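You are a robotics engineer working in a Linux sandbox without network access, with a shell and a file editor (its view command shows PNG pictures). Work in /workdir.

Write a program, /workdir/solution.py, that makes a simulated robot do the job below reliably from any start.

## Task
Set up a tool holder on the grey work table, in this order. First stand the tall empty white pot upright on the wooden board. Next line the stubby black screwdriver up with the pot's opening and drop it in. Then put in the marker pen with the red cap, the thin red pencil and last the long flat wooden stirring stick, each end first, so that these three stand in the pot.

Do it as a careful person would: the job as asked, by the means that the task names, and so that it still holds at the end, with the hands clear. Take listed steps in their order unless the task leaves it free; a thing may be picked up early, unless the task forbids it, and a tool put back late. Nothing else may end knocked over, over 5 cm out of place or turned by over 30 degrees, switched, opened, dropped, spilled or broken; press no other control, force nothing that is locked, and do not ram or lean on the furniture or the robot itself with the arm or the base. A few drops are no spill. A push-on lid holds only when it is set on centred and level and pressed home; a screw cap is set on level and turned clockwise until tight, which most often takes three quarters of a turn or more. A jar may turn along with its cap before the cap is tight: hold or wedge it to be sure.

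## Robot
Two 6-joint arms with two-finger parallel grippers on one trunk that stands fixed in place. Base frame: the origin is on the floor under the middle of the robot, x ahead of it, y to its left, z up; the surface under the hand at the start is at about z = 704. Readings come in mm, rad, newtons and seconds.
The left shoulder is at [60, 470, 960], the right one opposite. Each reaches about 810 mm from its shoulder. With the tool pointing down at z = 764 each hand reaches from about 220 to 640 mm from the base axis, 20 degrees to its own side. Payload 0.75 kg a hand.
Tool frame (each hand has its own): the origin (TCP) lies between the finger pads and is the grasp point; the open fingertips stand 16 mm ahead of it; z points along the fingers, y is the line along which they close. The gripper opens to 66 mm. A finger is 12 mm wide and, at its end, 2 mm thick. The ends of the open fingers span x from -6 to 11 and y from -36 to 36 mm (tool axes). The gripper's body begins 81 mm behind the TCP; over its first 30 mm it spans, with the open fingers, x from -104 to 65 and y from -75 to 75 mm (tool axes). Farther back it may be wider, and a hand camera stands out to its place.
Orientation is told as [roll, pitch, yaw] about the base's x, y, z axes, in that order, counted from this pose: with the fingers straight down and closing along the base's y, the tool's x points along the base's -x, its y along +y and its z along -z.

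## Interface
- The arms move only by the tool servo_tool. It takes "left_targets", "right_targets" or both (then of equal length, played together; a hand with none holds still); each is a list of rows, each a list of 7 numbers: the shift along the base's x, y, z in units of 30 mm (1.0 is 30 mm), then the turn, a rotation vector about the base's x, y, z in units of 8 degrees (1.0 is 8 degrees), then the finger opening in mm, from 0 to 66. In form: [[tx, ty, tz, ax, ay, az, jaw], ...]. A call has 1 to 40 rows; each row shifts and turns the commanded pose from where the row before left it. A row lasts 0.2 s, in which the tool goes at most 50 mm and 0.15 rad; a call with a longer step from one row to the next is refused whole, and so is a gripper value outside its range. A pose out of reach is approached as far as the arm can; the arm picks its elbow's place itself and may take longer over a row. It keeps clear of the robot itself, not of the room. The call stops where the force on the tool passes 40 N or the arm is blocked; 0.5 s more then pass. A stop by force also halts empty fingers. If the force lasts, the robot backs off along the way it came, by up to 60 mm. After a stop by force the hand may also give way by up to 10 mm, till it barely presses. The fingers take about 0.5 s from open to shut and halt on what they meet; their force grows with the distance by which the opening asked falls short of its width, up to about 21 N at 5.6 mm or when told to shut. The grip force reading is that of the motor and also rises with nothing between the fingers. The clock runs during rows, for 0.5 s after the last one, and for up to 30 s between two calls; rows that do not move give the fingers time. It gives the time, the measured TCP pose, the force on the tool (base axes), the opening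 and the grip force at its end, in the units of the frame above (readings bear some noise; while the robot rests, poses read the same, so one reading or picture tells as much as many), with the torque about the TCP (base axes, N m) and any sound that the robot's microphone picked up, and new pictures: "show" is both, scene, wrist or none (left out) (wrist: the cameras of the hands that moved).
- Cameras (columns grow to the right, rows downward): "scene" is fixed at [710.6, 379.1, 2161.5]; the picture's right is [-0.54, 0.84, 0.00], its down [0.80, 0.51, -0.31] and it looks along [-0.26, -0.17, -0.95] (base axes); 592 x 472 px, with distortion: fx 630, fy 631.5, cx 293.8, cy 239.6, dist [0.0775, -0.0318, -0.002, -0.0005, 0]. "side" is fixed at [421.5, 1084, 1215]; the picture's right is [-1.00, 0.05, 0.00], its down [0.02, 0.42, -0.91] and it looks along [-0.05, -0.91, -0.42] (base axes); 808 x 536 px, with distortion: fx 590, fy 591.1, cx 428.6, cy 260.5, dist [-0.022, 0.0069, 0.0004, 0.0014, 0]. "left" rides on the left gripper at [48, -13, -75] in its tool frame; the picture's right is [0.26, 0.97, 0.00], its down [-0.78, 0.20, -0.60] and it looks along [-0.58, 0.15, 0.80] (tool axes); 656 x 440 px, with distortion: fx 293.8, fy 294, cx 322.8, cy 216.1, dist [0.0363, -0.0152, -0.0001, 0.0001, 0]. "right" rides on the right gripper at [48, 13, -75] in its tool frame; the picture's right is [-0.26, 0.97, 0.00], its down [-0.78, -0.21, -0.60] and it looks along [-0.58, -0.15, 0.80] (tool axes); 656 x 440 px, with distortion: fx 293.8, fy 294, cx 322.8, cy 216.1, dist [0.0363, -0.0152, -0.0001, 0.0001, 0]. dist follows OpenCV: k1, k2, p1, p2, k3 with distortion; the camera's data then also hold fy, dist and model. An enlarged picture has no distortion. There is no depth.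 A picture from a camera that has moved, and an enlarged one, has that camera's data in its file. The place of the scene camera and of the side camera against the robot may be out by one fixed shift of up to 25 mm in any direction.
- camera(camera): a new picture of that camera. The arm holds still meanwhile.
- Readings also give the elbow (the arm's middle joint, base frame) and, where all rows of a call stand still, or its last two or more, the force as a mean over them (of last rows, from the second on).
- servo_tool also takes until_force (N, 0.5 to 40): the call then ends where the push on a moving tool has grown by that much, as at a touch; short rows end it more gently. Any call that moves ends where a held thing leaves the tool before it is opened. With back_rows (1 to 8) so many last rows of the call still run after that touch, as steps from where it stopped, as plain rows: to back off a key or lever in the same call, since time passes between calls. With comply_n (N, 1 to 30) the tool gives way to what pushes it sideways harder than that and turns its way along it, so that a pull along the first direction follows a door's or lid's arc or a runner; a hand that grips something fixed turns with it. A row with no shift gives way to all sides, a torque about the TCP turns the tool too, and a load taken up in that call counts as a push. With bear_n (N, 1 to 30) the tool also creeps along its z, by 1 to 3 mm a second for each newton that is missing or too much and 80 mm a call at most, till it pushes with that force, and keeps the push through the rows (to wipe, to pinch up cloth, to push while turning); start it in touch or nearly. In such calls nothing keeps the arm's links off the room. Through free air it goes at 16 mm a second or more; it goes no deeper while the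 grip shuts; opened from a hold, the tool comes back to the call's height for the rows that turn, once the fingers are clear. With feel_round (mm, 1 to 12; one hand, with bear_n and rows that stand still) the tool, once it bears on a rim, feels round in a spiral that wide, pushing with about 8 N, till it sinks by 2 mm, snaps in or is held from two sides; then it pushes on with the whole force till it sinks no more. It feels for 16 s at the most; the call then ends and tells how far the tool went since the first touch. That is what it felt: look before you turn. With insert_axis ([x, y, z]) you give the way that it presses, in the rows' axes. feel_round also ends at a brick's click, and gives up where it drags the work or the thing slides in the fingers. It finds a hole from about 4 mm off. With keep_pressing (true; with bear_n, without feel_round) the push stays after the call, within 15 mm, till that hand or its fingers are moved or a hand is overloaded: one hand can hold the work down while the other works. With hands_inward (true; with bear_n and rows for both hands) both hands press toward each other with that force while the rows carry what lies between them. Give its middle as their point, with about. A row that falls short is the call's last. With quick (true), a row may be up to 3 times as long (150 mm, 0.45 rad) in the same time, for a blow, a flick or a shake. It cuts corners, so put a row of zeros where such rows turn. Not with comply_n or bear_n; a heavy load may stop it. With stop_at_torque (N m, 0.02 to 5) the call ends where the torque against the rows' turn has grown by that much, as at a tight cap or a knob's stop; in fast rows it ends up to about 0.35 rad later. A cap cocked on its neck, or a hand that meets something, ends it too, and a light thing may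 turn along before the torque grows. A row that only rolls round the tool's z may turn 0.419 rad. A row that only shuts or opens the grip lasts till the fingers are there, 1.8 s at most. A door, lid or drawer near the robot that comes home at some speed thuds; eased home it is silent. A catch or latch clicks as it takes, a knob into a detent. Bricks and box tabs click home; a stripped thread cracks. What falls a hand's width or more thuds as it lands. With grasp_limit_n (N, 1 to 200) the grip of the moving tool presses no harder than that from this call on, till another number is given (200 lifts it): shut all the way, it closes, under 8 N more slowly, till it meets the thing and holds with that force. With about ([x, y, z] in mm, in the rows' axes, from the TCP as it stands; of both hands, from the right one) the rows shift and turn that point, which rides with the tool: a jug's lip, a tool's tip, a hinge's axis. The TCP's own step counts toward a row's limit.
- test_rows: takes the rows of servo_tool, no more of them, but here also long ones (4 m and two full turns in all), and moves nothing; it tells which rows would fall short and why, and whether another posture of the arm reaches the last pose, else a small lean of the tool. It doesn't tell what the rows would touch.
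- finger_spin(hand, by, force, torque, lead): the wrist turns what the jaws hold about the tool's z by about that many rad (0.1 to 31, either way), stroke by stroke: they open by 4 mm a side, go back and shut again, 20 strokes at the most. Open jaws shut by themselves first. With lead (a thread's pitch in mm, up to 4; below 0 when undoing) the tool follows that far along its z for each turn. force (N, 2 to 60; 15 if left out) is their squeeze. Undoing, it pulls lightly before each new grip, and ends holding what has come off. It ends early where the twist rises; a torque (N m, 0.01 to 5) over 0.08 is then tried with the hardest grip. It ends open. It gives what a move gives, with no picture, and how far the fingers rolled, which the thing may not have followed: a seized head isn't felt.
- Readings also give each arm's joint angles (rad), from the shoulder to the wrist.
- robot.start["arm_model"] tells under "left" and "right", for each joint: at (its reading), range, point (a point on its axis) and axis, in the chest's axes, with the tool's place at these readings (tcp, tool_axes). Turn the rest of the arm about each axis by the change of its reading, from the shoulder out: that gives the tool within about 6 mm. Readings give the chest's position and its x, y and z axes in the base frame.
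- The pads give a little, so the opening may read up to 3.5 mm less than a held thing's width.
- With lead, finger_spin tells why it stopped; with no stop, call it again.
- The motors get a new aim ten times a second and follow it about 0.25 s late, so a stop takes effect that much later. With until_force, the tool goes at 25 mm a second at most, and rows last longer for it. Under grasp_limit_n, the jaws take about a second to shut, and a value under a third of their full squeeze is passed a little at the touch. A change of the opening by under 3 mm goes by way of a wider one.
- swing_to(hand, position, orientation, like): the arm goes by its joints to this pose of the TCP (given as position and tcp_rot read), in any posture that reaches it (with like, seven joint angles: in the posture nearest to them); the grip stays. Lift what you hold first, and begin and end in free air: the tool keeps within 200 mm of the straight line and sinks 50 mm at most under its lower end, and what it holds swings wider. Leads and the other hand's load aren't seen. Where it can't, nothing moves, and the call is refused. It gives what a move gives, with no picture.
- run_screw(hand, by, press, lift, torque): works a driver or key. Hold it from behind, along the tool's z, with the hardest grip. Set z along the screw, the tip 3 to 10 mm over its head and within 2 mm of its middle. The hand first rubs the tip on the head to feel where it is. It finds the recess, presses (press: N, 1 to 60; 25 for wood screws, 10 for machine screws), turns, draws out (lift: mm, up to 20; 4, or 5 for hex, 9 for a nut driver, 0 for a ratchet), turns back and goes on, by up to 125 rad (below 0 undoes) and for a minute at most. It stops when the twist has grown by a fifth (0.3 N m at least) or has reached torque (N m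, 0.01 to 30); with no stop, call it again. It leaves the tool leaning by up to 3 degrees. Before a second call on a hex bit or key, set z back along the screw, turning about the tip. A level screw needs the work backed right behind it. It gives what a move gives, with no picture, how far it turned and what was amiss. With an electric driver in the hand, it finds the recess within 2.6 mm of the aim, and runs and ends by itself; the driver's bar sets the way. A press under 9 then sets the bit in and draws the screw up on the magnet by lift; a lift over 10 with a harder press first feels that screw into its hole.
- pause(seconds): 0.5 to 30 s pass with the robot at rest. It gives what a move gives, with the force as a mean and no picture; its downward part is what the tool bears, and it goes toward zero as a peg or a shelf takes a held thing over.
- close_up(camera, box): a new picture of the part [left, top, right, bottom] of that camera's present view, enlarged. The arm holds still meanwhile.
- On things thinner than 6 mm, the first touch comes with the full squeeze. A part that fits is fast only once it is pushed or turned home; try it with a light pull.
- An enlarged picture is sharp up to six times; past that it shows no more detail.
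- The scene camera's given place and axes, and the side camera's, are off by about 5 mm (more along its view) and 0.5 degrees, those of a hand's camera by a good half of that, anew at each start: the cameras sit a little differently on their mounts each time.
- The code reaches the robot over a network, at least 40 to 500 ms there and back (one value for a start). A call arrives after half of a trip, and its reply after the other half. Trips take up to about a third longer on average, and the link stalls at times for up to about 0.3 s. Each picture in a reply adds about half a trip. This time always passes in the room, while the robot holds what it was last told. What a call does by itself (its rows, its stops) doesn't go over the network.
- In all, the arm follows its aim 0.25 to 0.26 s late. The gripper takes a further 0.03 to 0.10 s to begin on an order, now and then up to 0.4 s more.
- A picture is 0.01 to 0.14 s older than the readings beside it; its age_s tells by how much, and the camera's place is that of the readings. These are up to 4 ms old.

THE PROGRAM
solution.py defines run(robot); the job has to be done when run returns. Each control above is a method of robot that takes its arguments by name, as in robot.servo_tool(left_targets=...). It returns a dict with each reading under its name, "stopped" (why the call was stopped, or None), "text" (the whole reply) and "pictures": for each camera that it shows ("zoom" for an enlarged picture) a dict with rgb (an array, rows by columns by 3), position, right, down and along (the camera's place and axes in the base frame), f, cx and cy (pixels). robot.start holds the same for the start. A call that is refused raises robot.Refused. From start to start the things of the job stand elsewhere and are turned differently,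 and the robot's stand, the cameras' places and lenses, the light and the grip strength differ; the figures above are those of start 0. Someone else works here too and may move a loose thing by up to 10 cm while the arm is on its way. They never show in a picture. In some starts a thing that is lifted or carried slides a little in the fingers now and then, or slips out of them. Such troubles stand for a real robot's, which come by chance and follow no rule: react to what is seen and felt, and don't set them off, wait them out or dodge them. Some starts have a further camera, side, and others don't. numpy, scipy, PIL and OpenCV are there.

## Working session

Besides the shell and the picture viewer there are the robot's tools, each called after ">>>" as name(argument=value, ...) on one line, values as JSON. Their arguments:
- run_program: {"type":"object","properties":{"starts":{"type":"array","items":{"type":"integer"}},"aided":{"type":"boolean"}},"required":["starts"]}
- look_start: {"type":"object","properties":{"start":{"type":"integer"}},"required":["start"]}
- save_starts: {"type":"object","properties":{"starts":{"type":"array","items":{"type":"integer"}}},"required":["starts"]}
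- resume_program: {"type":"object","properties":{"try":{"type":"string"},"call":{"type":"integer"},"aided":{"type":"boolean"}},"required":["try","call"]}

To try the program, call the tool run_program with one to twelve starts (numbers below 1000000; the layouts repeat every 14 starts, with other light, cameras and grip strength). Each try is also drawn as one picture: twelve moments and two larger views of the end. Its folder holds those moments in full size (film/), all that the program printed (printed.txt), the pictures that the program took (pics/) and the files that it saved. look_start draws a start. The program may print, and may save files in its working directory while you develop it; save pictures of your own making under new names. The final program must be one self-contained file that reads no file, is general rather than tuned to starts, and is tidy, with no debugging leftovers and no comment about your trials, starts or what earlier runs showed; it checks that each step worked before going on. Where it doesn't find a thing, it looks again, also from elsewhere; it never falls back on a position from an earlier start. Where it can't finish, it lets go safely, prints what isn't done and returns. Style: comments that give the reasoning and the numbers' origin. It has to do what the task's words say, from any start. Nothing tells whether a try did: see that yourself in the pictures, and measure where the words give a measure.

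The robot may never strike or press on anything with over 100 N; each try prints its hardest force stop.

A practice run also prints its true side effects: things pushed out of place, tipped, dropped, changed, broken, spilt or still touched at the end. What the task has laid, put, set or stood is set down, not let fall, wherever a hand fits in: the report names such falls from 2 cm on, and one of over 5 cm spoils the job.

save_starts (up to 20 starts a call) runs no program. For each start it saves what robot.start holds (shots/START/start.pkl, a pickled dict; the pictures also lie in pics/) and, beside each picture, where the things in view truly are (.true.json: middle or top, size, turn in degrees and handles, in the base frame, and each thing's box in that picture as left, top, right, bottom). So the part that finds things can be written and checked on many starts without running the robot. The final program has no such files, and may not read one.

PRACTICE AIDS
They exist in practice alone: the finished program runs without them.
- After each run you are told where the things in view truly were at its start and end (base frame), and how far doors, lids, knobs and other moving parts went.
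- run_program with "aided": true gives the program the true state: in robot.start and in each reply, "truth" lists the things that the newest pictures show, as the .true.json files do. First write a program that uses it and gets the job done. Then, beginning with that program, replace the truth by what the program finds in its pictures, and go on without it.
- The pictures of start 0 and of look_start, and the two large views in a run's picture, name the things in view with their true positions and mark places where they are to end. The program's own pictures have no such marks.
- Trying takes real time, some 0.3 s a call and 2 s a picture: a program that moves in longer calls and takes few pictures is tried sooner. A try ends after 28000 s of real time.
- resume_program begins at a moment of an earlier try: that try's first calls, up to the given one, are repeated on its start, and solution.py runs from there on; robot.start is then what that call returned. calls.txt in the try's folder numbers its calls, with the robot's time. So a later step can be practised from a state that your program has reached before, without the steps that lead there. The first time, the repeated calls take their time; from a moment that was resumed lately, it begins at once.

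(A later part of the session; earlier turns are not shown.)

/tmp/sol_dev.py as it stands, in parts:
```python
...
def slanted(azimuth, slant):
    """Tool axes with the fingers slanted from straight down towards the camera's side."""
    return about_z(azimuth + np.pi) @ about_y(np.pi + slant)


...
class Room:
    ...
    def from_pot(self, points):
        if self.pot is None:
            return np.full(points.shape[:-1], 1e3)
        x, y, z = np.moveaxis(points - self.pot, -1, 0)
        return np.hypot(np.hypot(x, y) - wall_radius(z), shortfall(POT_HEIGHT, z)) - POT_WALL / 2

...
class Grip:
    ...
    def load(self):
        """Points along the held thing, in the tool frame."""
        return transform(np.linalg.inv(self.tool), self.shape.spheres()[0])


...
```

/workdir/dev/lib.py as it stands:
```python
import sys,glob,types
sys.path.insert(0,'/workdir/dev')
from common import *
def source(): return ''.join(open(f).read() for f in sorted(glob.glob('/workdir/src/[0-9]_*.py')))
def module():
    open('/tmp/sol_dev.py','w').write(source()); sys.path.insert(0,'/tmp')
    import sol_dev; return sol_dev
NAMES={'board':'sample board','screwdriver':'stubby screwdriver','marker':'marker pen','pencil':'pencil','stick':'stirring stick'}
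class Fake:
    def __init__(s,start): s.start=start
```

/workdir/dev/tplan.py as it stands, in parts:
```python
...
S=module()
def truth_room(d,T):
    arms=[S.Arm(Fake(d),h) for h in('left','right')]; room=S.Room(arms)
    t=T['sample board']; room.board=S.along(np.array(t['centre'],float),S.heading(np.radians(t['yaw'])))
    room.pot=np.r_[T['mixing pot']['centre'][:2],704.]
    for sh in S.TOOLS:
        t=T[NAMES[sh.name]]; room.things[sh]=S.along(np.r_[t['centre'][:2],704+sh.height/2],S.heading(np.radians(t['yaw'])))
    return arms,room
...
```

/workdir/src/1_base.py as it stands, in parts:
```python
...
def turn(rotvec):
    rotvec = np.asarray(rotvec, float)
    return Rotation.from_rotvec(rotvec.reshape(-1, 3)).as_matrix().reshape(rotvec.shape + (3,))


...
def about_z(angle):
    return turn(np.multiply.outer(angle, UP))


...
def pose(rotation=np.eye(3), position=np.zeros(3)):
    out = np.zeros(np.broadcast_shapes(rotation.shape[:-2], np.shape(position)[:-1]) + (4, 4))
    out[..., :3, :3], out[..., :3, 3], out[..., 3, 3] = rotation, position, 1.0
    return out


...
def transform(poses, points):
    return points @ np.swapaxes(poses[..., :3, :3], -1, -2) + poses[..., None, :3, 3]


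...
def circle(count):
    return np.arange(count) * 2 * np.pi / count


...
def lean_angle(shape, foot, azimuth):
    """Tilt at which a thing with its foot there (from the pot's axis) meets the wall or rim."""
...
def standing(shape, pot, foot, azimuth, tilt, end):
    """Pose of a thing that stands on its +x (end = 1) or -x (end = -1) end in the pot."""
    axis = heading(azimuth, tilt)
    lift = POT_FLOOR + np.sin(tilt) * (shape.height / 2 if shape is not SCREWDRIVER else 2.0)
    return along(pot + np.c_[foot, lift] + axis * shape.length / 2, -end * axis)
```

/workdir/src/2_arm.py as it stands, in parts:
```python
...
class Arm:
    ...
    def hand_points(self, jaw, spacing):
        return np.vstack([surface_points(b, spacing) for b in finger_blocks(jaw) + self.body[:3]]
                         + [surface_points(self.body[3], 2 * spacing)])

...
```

View /tmp/m.png

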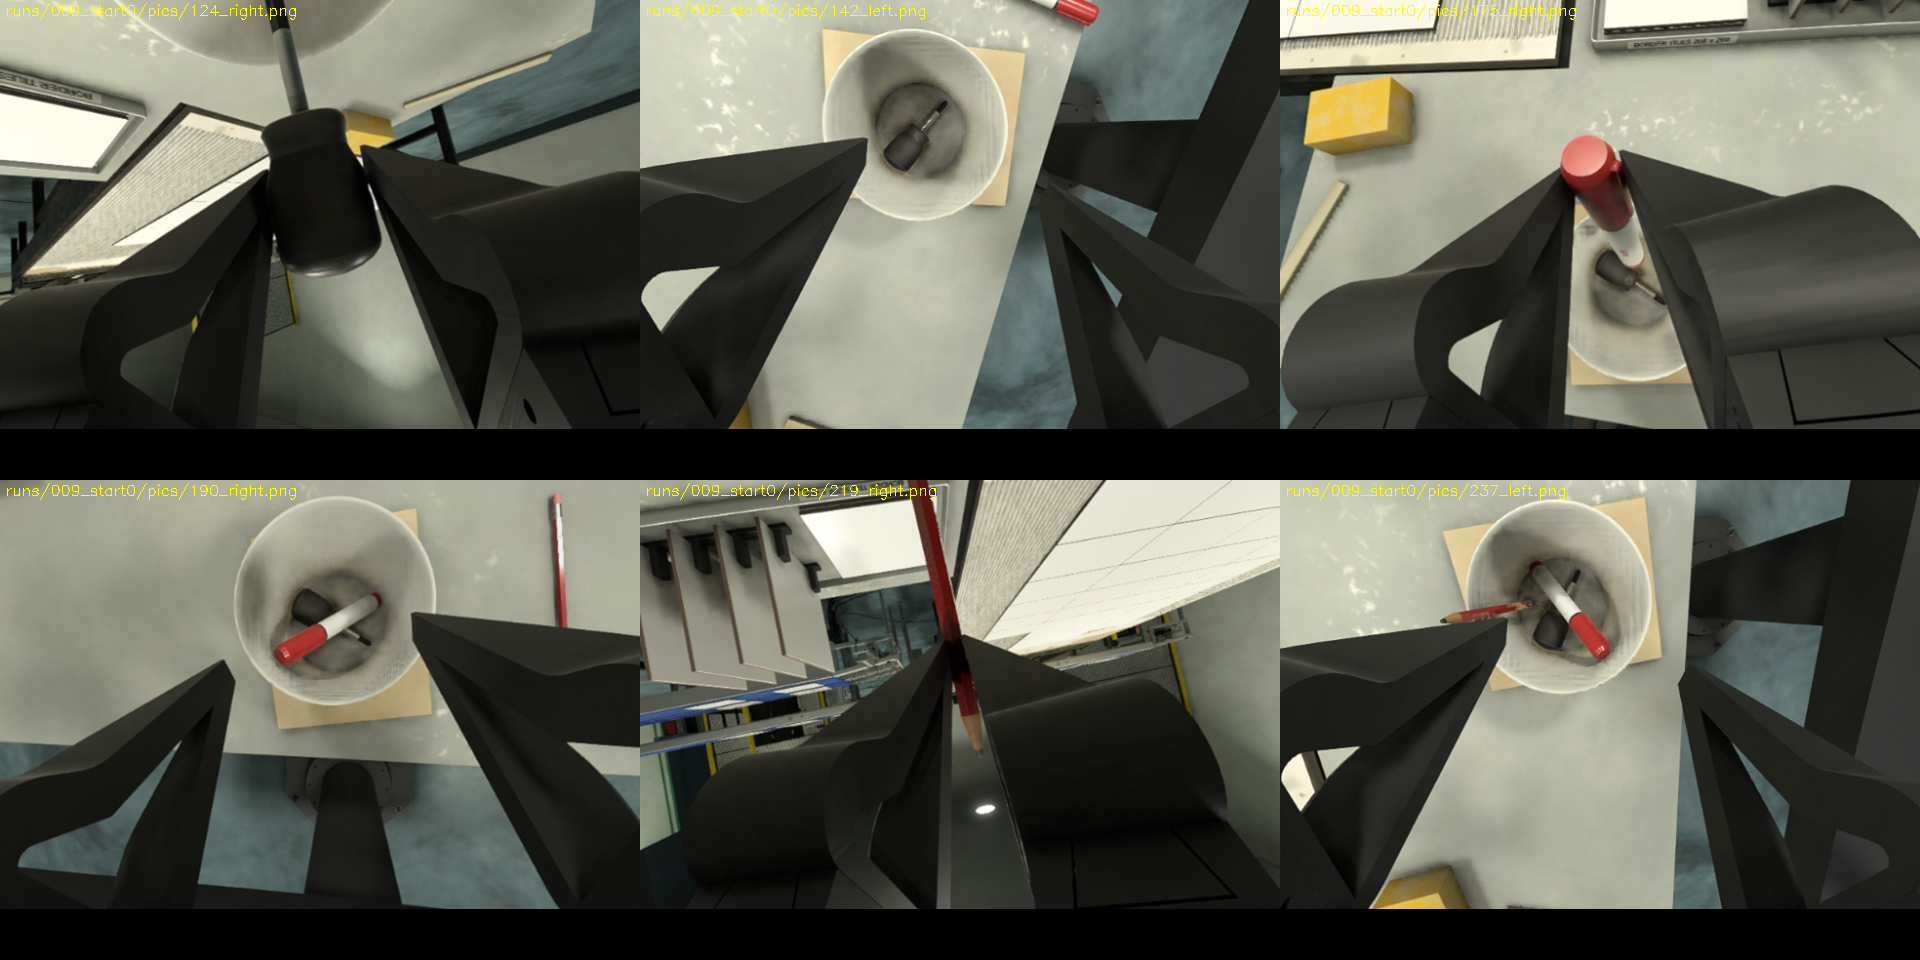

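View /tmp/m2.png

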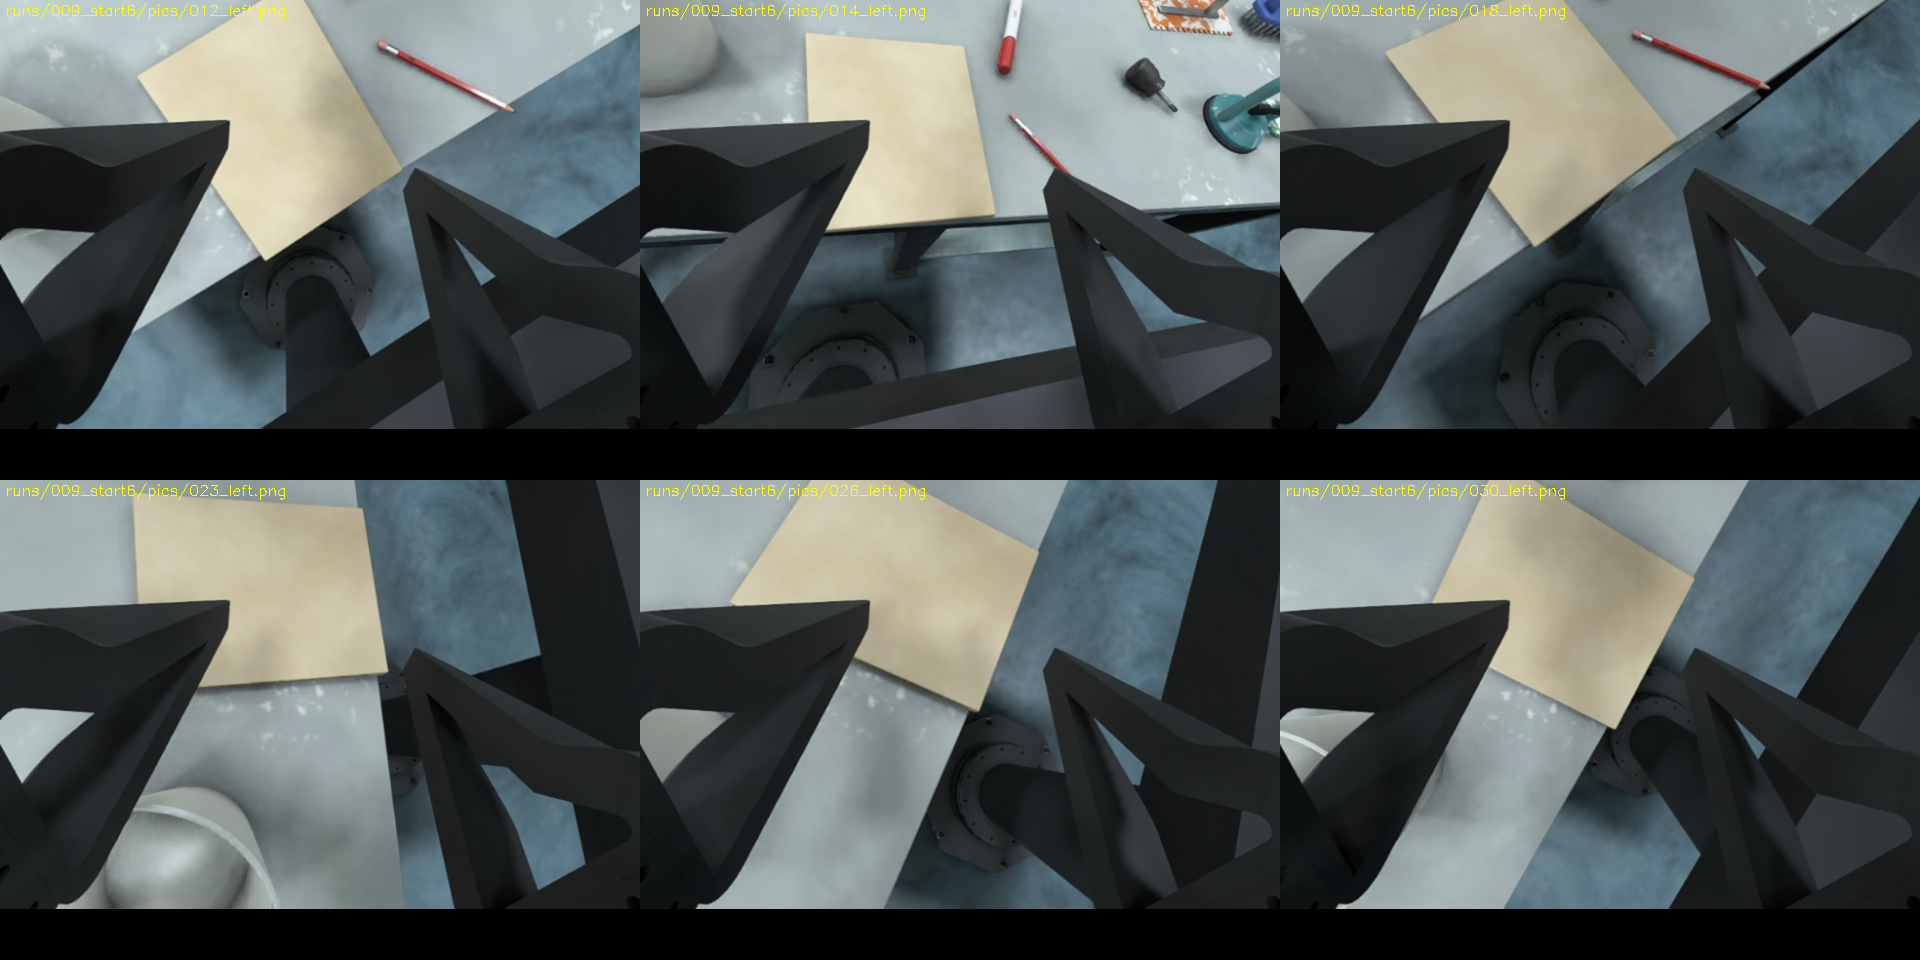

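```bash
cd /workdir; cat /tmp/d.py; python3 /tmp/d.py 9 | head -60; python3 dev/tplan.py 0 1 2 3 4 5 6 7 8 9 10 11 12 13
```

```text
import sys; sys.path.insert(0,'/workdir/dev')
from tplan import *
d,T=load(int(sys.argv[1])); arms,room=truth_room(d,T)
room.pot=room.board[:3,3]+[0,0,6]; print(room.pot)
print({s.name:(p[:3,3],p[:3,0]) for s,p in room.things.items()})
for shape in S.TOOLS[1:3]:
  place=room.things[shape]; pl=S.places_in_pot(shape,room); print(shape.name,np.sort(pl[2].ravel())[[0,10,50]])
  for arm in arms:
   for end in (1,-1):
    for slant in shape.slants:
     for flipped in (0,1):
        axes = S.slanted(np.pi * (end < 0), slant * S.DEG)
        tip = np.array([-end * shape.grip, 0, shape.grip_height - shape.height / 2])
        grip = S.Grip(arm, shape, end, S.pose(axes, tip - axes @ S.FINGERTIP) @ S.pose(S.about_z(np.pi * flipped)))
        path = np.array([S.shifted(place @ grip.tool, rise * S.UP) for rise in (0, 20, 45)])
        points = S.transform(path, arm.hand_points(shape.width + 2 * 13, 11))
        st=arm.strain(path)
        if arm.side=='left' and not np.isfinite(st): continue
        print(arm.side[0],end,slant,flipped,arm.solve(path[0]),st.round(2),room.clearance(points,shape),room.crowding(points[0]).round(2),S.plan_release(room,grip,*pl)[0] if np.isfinite(st) else '')
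[442. -13. 716.]
{'screwdriver': (array([ 335. , -377. ,  720.5]), array([ 0.75, -0.66,  0.  ])), 'marker': (array([ 554., -194.,  713.]), array([ 0.48, -0.87,  0.  ])), 'pencil': (array([ 365., -202.,  708.]), array([ 0.66, -0.75,  0.  ])), 'stick': (array([411., 364., 708.]), array([ 0.99, -0.14,  0.  ]))}
marker [0.13 0.13 0.23]
0 pot left [ 0.22  0.4   1.88  0.05  0.76 -1.91] [ 0.89  0.69  1.3  -0.05  1.05 -1.18] off 0 0.2s
   scr r c3.01 slant 25 cl 3 [0.63 0.88 1.41 0.23 1.24 0.42] [ 0.85  0.69  1.42  0.49  0.29 -0.62] tilt 20 z 119 gap 17 0.2s
   mar r c3.99 slant -31 cl 20 [ 1.17  0.68  1.97 -1.08  0.59  2.19] [ 1.08  0.95  1.03 -1.11  0.94 -1.45] tilt 3 z 82 gap 11 2.0s
   pen r c1.33 slant 30 cl 102 [ 0.71  0.68  1.95 -1.39  0.26 -1.29] [ 0.74  0.89  1.08  1.02  0.94 -1.66] tilt 9 z 90 gap 12 0.9s
   sti l c0.35 slant 22 cl 82 [-0.42  0.53  2.28  1.36  0.27  1.04] [ 1.06  0.48  2.03  0.5  -0.7  -0.47] tilt 11 z 123 gap 25 0.3s
1 pot left [ 0.3   0.36  1.94  0.11  0.76 -2.39] [ 0.9   0.53  1.6   0.02  0.91 -1.73] off 0 0.2s
   scr r c1.27 slant -35 cl 53 [ 0.05  0.54  2.45 -1.22 -0.55  0.24] [0.92 0.66 1.42 0.44 0.53 2.43] tilt 20 z 109 gap 16 0.1s
   mar r c2.33 slant -38 cl 27 [ 1.07  0.75  1.86 -1.32  0.59  2.24] [ 1.18  0.91  1.07 -0.95  1.01 -1.49] tilt 3 z 72 gap 13 1.5s
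   pen r c1.55 slant 30 cl 147 [ 0.29  0.62  2.12 -1.04 -0.19 -2.4 ] [ 0.8   0.83  1.2   1.03  1.07 -1.83] tilt 9 z 90 gap 12 0.6s
   sti l c0.37 slant 22 cl 206 [-0.31  0.68  1.87  0.69  0.6   1.25] [ 1.23  0.42  2.09  0.77 -0.73 -0.64] tilt 11 z 123 gap 15 0.3s
2 pot left [-0.17 -0.04  2.55  0.09  0.53 -2.08] [ 0.97  0.42  1.78 -0.1   0.86 -0.8 ] off 0 0.2s
   scr r c0.75 slant 35 cl 43 [ 0.69  0.73  1.87 -1.39  0.41 -1.11] [ 1.06  0.8   1.14 -0.01  0.58  0.02] tilt 20 z 109 gap 16 0.1s
   mar r c4.39 slant -38 cl 26 [ 1.19  0.85  1.61 -0.96  0.84  2.16] [0.93 0.92 1.03 0.93 0.81 1.69] tilt 3 z 82 gap 9 1.9s
   pen r c1.61 slant 30 cl 99 [0.73 0.99 1.23 0.15 1.43 0.25] [ 1.14  0.83  1.2  -1.02  0.54  1.39] tilt 9 z 90 gap 13 0.5s
   sti l c0.34 slant 22 cl 249 [-0.3   0.88  1.41 -0.1   1.22 -0.21] [ 1.18  0.3   2.41  0.56 -0.9  -0.41] tilt 11 z 123 gap 40 0.3s
3 pot left [0.49 0.31 2.03 0.12 0.73 0.67] [0.91 0.8  1.1  0.05 1.15 1.15] off 0 0.2s
   scr r c0.75 slant 35 cl 36 [ 0.59  0.6   2.22  1.47 -0.5   2.56] [ 0.9   0.51  1.7  -0.21  0.34  0.3 ] tilt 20 z 109 gap 16 0.1s
   mar r c2.41 slant 45 cl 29 [0.18 0.98 1.41 1.16 0.78 1.1 ] [ 0.7   0.81  1.2   0.81  1.13 -1.75] tilt 3 z 72 gap 13 1.4s
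   pen r c0.80 slant 30 cl 19 [ 0.92  0.71  1.88 -0.84  0.73 -0.9 ] [ 1.1   0.83  1.19 -0.95  1.32  2.  ] tilt 8 z 90 gap 11 0.6s
   sti l c0.35 slant 22 cl 202 [-0.33  0.73  1.76  0.43  0.9   0.74] [ 0.96  0.5   1.94 -0.5  -0.58  0.14] tilt 11 z 123 gap 44 0.3s
4 pot left [ 0.64  0.25  2.12  0.14  0.71 -2.6 ] [ 0.93  0.79  1.1   0.07  1.16 -2.23] off 0 0.3s
   scr r c0.76 slant 35 cl 41 [ 0.2   0.68  1.99 -0.29  1.06 -0.23] [ 0.88  0.43  1.83  0.34  0.29 -0.47] tilt 20 z 109 gap 16 0.1s
   mar r c2.30 slant -38 cl 28 [ 0.52  0.65  2.17  0.28 -0.35 -0.14] [ 1.14  0.83  1.24 -0.88  1.31 -1.13] tilt 3 z 72 gap 13 0.5s
   pen r c0.70 slant 30 cl 99 [ 0.5   0.73  1.83 -0.75  0.82 -0.85] [ 0.69  0.81  1.24  0.93  1.35 -2.  ] tilt 8 z 90 gap 12 0.5s
   sti l c0.35 slant 22 cl 51 [ 0.67  0.54  2.24 -1.19  0.33 -1.06] [ 1.31  0.55  1.92  0.82 -0.79 -0.63] tilt 11 z 123 gap 17 0.3s
5 pot left [0.04 0.27 2.09 0.16 0.75 0.19] [0.65 0.6  1.47 0.08 0.99 0.87] off 0 0.2s
   scr r c1.35 slant 35 cl 14 [ 0.48  0.58  2.28  0.89 -0.4   2.76] [0.93 0.87 1.   0.14 0.53 0.17] tilt 20 z 129 gap 20 0.1s
   mar l c2.42 slant -38 cl 13 [ 1.26  1.01  1.24 -0.92  0.62  1.55] [0.55 0.86 1.13 0.84 1.26 1.28] tilt 7 z 72 gap 14 1.3s
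   pen r c1.33 slant 30 cl 53 [ 0.71  0.57  2.26  1.38 -0.37  2.5 ] [ 0.93  0.9   1.07  0.76  0.38 -1.02] tilt 9 z 90 gap 11 0.8s
   sti l c0.55 slant 22 cl 253 [-0.14  0.85  1.49 -0.01  1.19 -0.03] [ 0.38  0.46  2.1  -0.92 -0.92  0.6 ] tilt 11 z 123 gap 19 0.3s
6 pot left [ 0.6   0.58  1.66  0.71  0.75 -1.76] [ 1.02  0.93  0.93  0.4   0.87 -1.04] off 0 0.3s
   scr r c1.08 slant 35 cl 69 [ 0.13  0.98  1.27 -0.38  1.4  -0.53] [ 0.55  0.77  1.22  0.53  1.5  -2.2 ] tilt 20 z 109 gap 16 0.1s
   mar r c5.91 slant -16 cl 17 [ 0.49  0.75  1.66 -0.38  0.56  1.11] [ 0.97  0.51  2.07  1.04 -0.74  2.61] tilt 10 z 82 gap 8 0.8s
   pen r c1.23 slant -30 cl 26 [ 0.3   0.51  2.69 -0.31 -0.57 -0.03] [ 1.04  0.73  1.4  -0.79  1.54 -0.77] tilt 9 z 90 gap 14 0.3s
   sti l c0.54 slant 22 cl 92 [ 0.64  0.6   2.07 -0.97  0.34 -1.43] [ 0.82  0.72  1.59 -0.86 -0.69  0.71] tilt 11 z 123 gap 43 0.3s
7 pot left [ 0.55  0.23  2.16 -0.15  0.71 -0.38] [ 1.07  0.46  1.72 -0.14  0.97  0.1 ] off 0 0.2s
   scr r c1.38 slant 25 cl 25 [ 1.03  0.96  1.25 -0.13  1.36 -0.26] [ 1.15  0.78  1.25 -0.23  0.34  0.29] tilt 20 z 119 gap 17 0.1s
   mar l c2.43 slant -38 cl 12 [ 1.26  0.94  1.41 -0.99  0.72  1.85] [0.67 0.72 1.41 0.6  1.55 0.74] tilt 7 z 72 gap 14 0.7s
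   pen r c1.40 slant 30 cl 194 [0.32 0.71 1.88 1.07 0.51 1.17] [ 1.21  0.84  1.19 -1.06  0.57  1.5 ] tilt 9 z 90 gap 11 0.9s
   sti l c0.33 slant 22 cl 210 [ 0.    0.75  1.71 -0.08  1.06 -0.14] [ 0.87  0.23  2.2  -0.43 -0.31  0.27] tilt 11 z 123 gap 20 0.3s
8 pot left [ 0.51  0.25  2.16 -0.23  0.48 -2.17] [ 0.72  0.85  1.03 -0.18  1.04 -2.07] off 0 0.2s
   scr r c1.25 slant 25 cl 103 [-0.21  0.51  2.33  1.18  0.46  0.72] [ 0.81  0.92  0.97 -0.03  0.47  0.05] tilt 20 z 119 gap 17 0.1s
   mar r c6.13 slant 38 cl 11 [ 0.79  0.64  2.22  1.22 -0.51  2.69] [ 1.05  0.87  1.18 -1.32  0.72  1.68] tilt 9 z 102 gap 13 2.6s
   pen r c1.73 slant 30 cl 70 [ 0.81  0.64  2.05 -1.46  0.34 -1.04] [ 0.85  0.89  1.09 -1.07  0.48  1.47] tilt 8 z 100 gap 12 1.5s
   sti l c0.71 slant 22 cl 160 [ 0.36  0.63  1.99 -0.69  0.2  -2.15] [ 0.63  0.55  1.96 -0.25 -0.76  0.2 ] tilt 11 z 123 gap 37 0.3s
9 pot left [ 0.52  0.37  1.92  0.04  0.74 -1.86] [ 0.92  0.75  1.18 -0.02  1.1  -1.43] off 0 0.2s
   scr r c1.55 slant 25 cl 11 [ 0.7   0.47  2.45 -1.27  0.45 -0.51] [ 1.12  0.88  1.05 -0.85  1.19  1.7 ] tilt 20 z 119 gap 17 0.1s
   !!! no grip on the marker is within reach
   pen r c0.49 slant 30 cl 30 [ 1.09  0.78  1.71 -0.61  0.96 -0.77] [ 0.7   0.85  1.15  1.03  0.98 -1.68] tilt 8 z 90 gap 14 0.2s
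   sti l c0.36 slant 22 cl 227 [0.25 0.91 1.35 0.04 1.27 0.09] [ 1.14  0.59  1.71  0.93 -0.5  -0.91] tilt 11 z 123 gap 44 0.3s
10 pot right [ 1.08  0.87  1.03 -0.21  1.03 -1.96] [ 0.72  0.29  2.04 -0.17  0.55 -2.28] off 0 0.4s
   scr r c1.41 slant 35 cl 8 [-0.47  0.83  1.61  0.7   1.02  0.81] [ 0.59  0.78  1.18  0.45  1.6  -2.38] tilt 20 z 109 gap 16 0.1s
   mar r c1.78 slant -38 cl 34 [ 0.44  0.59  2.62  0.39 -0.72  0.04] [ 0.99  0.73  1.39 -0.69  1.47 -0.87] tilt 7 z 72 gap 14 0.7s
   pen r c0.49 slant 30 cl 208 [-0.34  0.84  1.57  0.22  1.23  0.29] [ 0.69  0.36  2.1  -0.99 -0.33  0.73] tilt 8 z 90 gap 14 0.2s
   sti l c0.87 slant 22 cl 170 [-0.05  0.6   2.08  0.89  0.46  1.18] [ 1.23  0.86  1.13 -1.52  0.24  1.43] tilt 10 z 123 gap 39 0.3s
11 pot left [0.41 0.35 1.96 0.15 0.82 0.05] [0.89 0.83 1.03 0.1  1.21 0.59] off 0 0.2s
   scr r c0.84 slant 35 cl 82 [-0.21  0.93  1.38  0.49  1.27  0.65] [ 0.89  0.46  1.78  0.3   0.31 -0.41] tilt 20 z 109 gap 16 0.1s
   mar r c1.98 slant 45 cl 79 [0.03 0.68 2.3  1.31 0.82 0.22] [ 1.11  0.83  1.16 -0.76  1.3   1.9 ] tilt 3 z 72 gap 13 1.6s
   pen r c0.72 slant 30 cl 228 [0.09 0.76 1.76 0.9  0.65 1.17] [ 0.71  0.84  1.17  0.93  1.36 -1.97] tilt 8 z 90 gap 12 0.3s
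   sti l c0.34 slant 22 cl 94 [ 0.33  0.52  2.29 -1.25  0.34 -0.96] [ 1.29  0.53  1.96  0.78 -0.8  -0.59] tilt 11 z 123 gap 17 0.3s
12 pot left [0.66 0.36 2.08 0.9  0.44 1.42] [0.95 0.85 1.09 0.32 0.73 2.3 ] off 0 0.2s
   scr r c0.75 slant 35 cl 119 [-0.44  0.6   2.22  1.29  0.63  0.55] [ 0.76  0.51  1.69  0.04  0.33 -0.05] tilt 20 z 109 gap 16 0.1s
   mar r c4.24 slant -38 cl 8 [ 0.49  1.    1.28  0.3   1.47 -2.77] [ 0.98  0.88  1.14 -0.92  1.23 -1.26] tilt 3 z 72 gap 13 2.4s
   pen r c0.55 slant 30 cl 79 [0.38 0.87 1.49 0.08 1.3  0.11] [ 0.56  0.87  1.11  0.95  1.29 -1.88] tilt 8 z 90 gap 14 0.2s
   sti l c0.31 slant 22 cl 123 [-0.02  0.58  2.12  0.49  0.72  0.56] [ 1.13  0.65  1.75  0.6  -0.68 -0.5 ] tilt 11 z 123 gap 23 0.3s
13 pot left [0.45 0.21 2.19 0.14 0.68 0.61] [0.82 0.54 1.57 0.07 0.94 1.04] off 0 0.2s
   scr r c0.75 slant 35 cl 26 [ 0.64  0.78  1.74 -0.33  1.19 -0.34] [ 0.98  0.68  1.37  0.09  0.48 -0.14] tilt 20 z 109 gap 16 0.1s
   mar l c2.31 slant -38 cl 20 [ 1.23  1.    1.27 -0.8   0.35  1.09] [0.79 0.58 1.69 1.17 0.39 1.62] tilt 7 z 72 gap 14 2.8s
   pen r c1.19 slant 30 cl 155 [0.45 0.89 1.44 0.3  1.26 0.44] [ 0.8   0.88  1.09  1.    1.1  -1.77] tilt 9 z 90 gap 12 0.4s
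   sti l c0.61 slant 22 cl 84 [ 0.43  0.53  2.28 -1.26  0.32 -1.  ] [ 0.7   0.49  1.79 -1.18 -0.39  1.1 ] tilt 11 z 123 gap 36 0.4sTraceback (most recent call last):
  File "/tmp/d.py", line 14, in <module>
    grip = S.Grip(arm, shape, end, S.pose(axes, tip - axes @ S.FINGERTIP) @ S.pose(S.about_z(np.pi * flipped)))
TypeError: Grip.__init__() missing 1 required positional argument: 'fall'
```

```bash
cd /workdir; cat > /tmp/f.py <<'E'
import sys; sys.path.insert(0,'/workdir/dev')
from tplan import *
d,T=load(9); arms,room=truth_room(d,T); room.pot=np.zeros(3)
sh=S.MARKER; arm=arms[1]; hand=arm.hand_points(sh.width+12,8)
rolls=S.turn(np.multiply.outer(S.circle(24),[1.,0,0]))
for gp in (51,56):
 for slant,fl in ((31,1),(38,0),(38,1),(45,0),(45,1),(50,1)):
  axes=S.slanted(0,slant*S.DEG); tool=S.pose(axes,np.array([-gp,0,-9])-axes@S.FINGERTIP)@S.pose(S.about_z(np.pi*fl))
  out=[]
  for x in (-8,0,8,16,24):
   for gap in (3,9,15):
    foot=np.array([[x,0.]]); az=np.zeros(1); lean=S.lean_angle(sh,foot,az); tilt=lean-gap/130
    P=S.standing(sh,np.zeros(3),foot,az,tilt,1)
    g=room.from_pot(S.transform(P@S.pose(rolls)@tool,hand)).min(-1)
    out.append('%2.0f:%3.0f(%2d)'%(tilt[0]/S.DEG,g.max(),(g>5).sum()))
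   out.append('|')
  print(gp,slant,fl,' '.join(out))
E
python3 /tmp/f.py
```

```text
51 31 1 28:  5( 1) 25: 10( 3) 22: 15( 3) | 24:  4( 0) 21:  9( 3) 19: 14( 3) | 20:  4( 0) 18:  9( 3) 15: 14( 3) | 17:  3( 0) 14:  8( 1) 11: 12( 3) | 13:  2( 0) 10:  7( 1)  8:  8( 3) |
51 38 0 28:  5( 1) 25: 10( 1) 22: 15( 3) | 24:  4( 0) 21:  9( 3) 19: 14( 5) | 20:  4( 0) 18:  9( 3) 15: 14( 5) | 17:  3( 0) 14:  8( 1) 11: 12( 5) | 13:  2( 0) 10:  7( 1)  8:  7( 2) |
51 38 1 28:  5( 1) 25: 10( 1) 22: 15( 3) | 24:  4( 0) 21:  9( 3) 19: 14( 5) | 20:  4( 0) 18:  9( 3) 15: 14( 5) | 17:  3( 0) 14:  8( 1) 11: 13( 5) | 13:  2( 0) 10:  7( 1)  8: 12( 5) |
51 45 0 28:  3( 0) 25:  9( 1) 22: 14( 3) | 24:  3( 0) 21:  9( 1) 19: 14( 3) | 20:  4( 0) 18:  9( 1) 15: 14( 5) | 17:  3( 0) 14:  8( 1) 11: 13( 5) | 13:  2( 0) 10:  7( 1)  8: 12( 5) |
51 45 1 28:  3( 0) 25:  9( 1) 22: 14( 3) | 24:  3( 0) 21:  9( 1) 19: 14( 3) | 20:  4( 0) 18:  9( 1) 15: 14( 5) | 17:  3( 0) 14:  8( 1) 11: 13( 5) | 13:  2( 0) 10:  7( 1)  8: 12( 5) |
51 50 1 28:  2( 0) 25:  7( 1) 22: 12( 3) | 24:  2( 0) 21:  8( 1) 19: 13( 3) | 20:  3( 0) 18:  8( 1) 15: 13( 3) | 17:  3( 0) 14:  8( 1) 11: 13( 5) | 13:  2( 0) 10:  7( 1)  8: 12( 5) |
56 31 1 28:  4( 0) 25:  9( 3) 22: 14( 3) | 24:  3( 0) 21:  8( 1) 19: 13( 3) | 20:  3( 0) 18:  8( 1) 15: 13( 3) | 17:  2( 0) 14:  7( 1) 11: 13( 3) | 13:  1( 0) 10:  7( 1)  8: 11( 3) |
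56 38 0 28:  4( 0) 25:  9( 1) 22: 14( 3) | 24:  3( 0) 21:  8( 1) 19: 13( 5) | 20:  3( 0) 18:  8( 1) 15: 13( 5) | 17:  2( 0) 14:  7( 1) 11: 13( 5) | 13:  1( 0) 10:  7( 1)  8: 12( 5) |
56 38 1 28:  4( 0) 25:  9( 1) 22: 14( 3) | 24:  3( 0) 21:  8( 1) 19: 13( 5) | 20:  3( 0) 18:  8( 1) 15: 13( 5) | 17:  2( 0) 14:  7( 1) 11: 13( 5) | 13:  1( 0) 10:  7( 1)  8: 12( 5) |
56 45 0 28:  2( 0) 25:  8( 1) 22: 13( 3) | 24:  3( 0) 21:  8( 1) 19: 13( 5) | 20:  3( 0) 18:  8( 1) 15: 13( 5) | 17:  2( 0) 14:  7( 1) 11: 13( 5) | 13:  1( 0) 10:  7( 1)  8: 12( 5) |
56 45 1 28:  2( 0) 25:  8( 1) 22: 13( 3) | 24:  3( 0) 21:  8( 1) 19: 13( 5) | 20:  3( 0) 18:  8( 1) 15: 13( 5) | 17:  2( 0) 14:  7( 1) 11: 13( 5) | 13:  1( 0) 10:  7( 1)  8: 12( 5) |
56 50 1 28:  1( 0) 25:  7( 1) 22: 12( 3) | 24:  2( 0) 21:  7( 1) 19: 13( 3) | 20:  2( 0) 18:  8( 1) 15: 13( 3) | 17:  2( 0) 14:  7( 1) 11: 13( 5) | 13:  1( 0) 10:  7( 1)  8: 12( 5) |
```

```bash
cd /workdir; head -12 runs/009_start0/calls.txt | cut -c1-200; sed -n 100,106p runs/009_start0/calls.txt | cut -c1-200; wc -l runs/009_start0/calls.txt; tail -3 runs/009_start0/notes.txt | cut -c1-150; grep -E "PLAN|TRUE|insert|HELD" runs/006_start3/notes.txt | cut -c1-170; git -C /workdir status 2>&1 | head -2; python3 - <<'E'
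import pickle
L,V=pickle.load(open('/workdir/runs/009_start0/log.pkl','rb'))
print(L[155][2]['text'][:1500])
for v in V:
    if 'inspect' in v['stack']:
        for t in v['truth']:
            if 'marker' in t['name']: print(t)
E
```

```text
1 1.4 s swing_to
2 2.9 s swing_to
3 4.3 s swing_to
4 5.7 s swing_to
5 7.1 s swing_to
6 7.3 s camera
7 9.8 s swing_to
8 11.9 s swing_to
9 12.1 s camera
10 14.2 s swing_to
11 15.9 s swing_to
12 16.1 s camera
100 135.4 s servo_tool
101 136.4 s servo_tool
102 136.6 s close_up
103 137.1 s camera
104 138.4 s servo_tool
105 139.6 s servo_tool
106 142.5 s servo_tool
291 runs/009_start0/calls.txt
  #292 swing_to l 0 t410.4 [388. 534. 941.] [-0.34 -0.09  2.12  0.31  0.98  0.93] F [  1.   1. -10.] w 66.1  
  #293 swing_to l 0 t412.0 [ 289.  542. 1095.] [-0.29 -0.48  1.92 -0.02  1.56  0.02] F [ 2.  2. -9.] w 66.1  
  #294 camera {'camera': 'scene'}
PLAN screwdriver right cost 1.2857934078912296 end 1 fall 0 slant -34.99999999999614 goal [406.44 -46.14 825.33] [-0.3  -0.17 -0.94]
insert 0.4792366102280994 [ 1.9  -1.93  0.48]
PLAN marker right cost 1.6442921034273368 end 1 fall 0 slant -37.99999999997903 goal [405.88  -9.53 788.09] [ 0.06 -0.1  -0.99]
insert 13.499511254972163 [-2.32  0.46 13.5 ]
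PLAN pencil right cost 0.6284876710282636 end 1 fall 0 slant 29.99999999999403 goal [463.99 -48.11 805.02] [-0.2   0.05 -0.98]
PLAN pencil right cost 0.5494192380812859 end 1 fall 0 slant 29.999999999993733 goal [463.99 -48.11 805.02] [-0.2   0.05 -0.98]
insert 25.01432002865363 [ 2.61  1.16 25.01]
PLAN stick left cost 0.21012120100623627 end 1 fall 0 slant 21.999999999988926 goal [422.96 -91.12 837.25] [ 0.    0.25 -0.97]
insert 17.144356345908818 [-1.33  1.85 17.14]
bash: line 32: git: command not found
t: 214.4
left_position: [289.7, 541.2, 1099.4]
left_tcp_rot: [0.017, -0.15, 0.304]
left_ft_force: [-0.3, 0.4, 0.6]
left_moment: [0.01, -0.03, -0.03]
left_gripper_width: 66.3
left_finger_force: 0.1
left_joint angles: [-0.283, -0.482, 0.0, 1.908, -0.021, 1.567, 0.019]
left_elbow: [-25.7, 446.8, 1254.5]
right_position: [493.3, 32.2, 857.8]
right_tcp_rot: [0.009, 0.867, -2.896]
right_ft_force: [0.3, -0.4, 4.7]
right_moment: [-0.33, 0.02, -0.31]
right_gripper_width: 18.2
right_finger_force: 20.3
right_joint angles: [1.023, 0.888, 0.0, 1.08, -0.949, 0.73, -1.768]
right_elbow: [197.9, -237.4, 1102.3]
right joints allow a turn about the tool's z of: [4.712, -1.222]
chest position: [0.1, 0.1, 960.1]
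chest axes: [[1.0, 0.0, 0.0], [0.0, 1.0, 0.0], [0.0, 0.0, 1.0]]
{'name': 'marker pen', 'centre': [364.0, -133.0, 713.0], 'size': [135.0, 20.0, 18.0], 'yaw': 176.0, 'tilt': 0, 'foot_top_z': [704.0, 722.0]}
{'name': 'marker pen', 'centre': [454.0, 35.0, 769.0], 'size': [135.0, 20.0, 18.0], 'yaw': 126.0, 'tilt': 124, 'foot_top_z': [715.0, 823.0]}
{'name': 'marker pen', 'centre': [454.0, 35.0, 769.0], 'size': [135.0, 20.0, 18.0], 'yaw': 126.0, 'tilt': 124, 'foot_top_z': [715.0, 823.0]}
{'name': 'marker pen', 'centre': [454.0, 35.0, 769.0], 'size': [135.0, 20.0, 18.0], 'yaw': 126.0, 'tilt': 124, 'foot_top_z': [715.0, 823.0]}
{'name': 'marker pen', 'centre': [454.0, 35.0, 769.0], 'size': [135.0, 20.0, 18.0], 'yaw': 126.0, 'tilt': 124, 'foot_top_z': [715.0, 823.0]}
```

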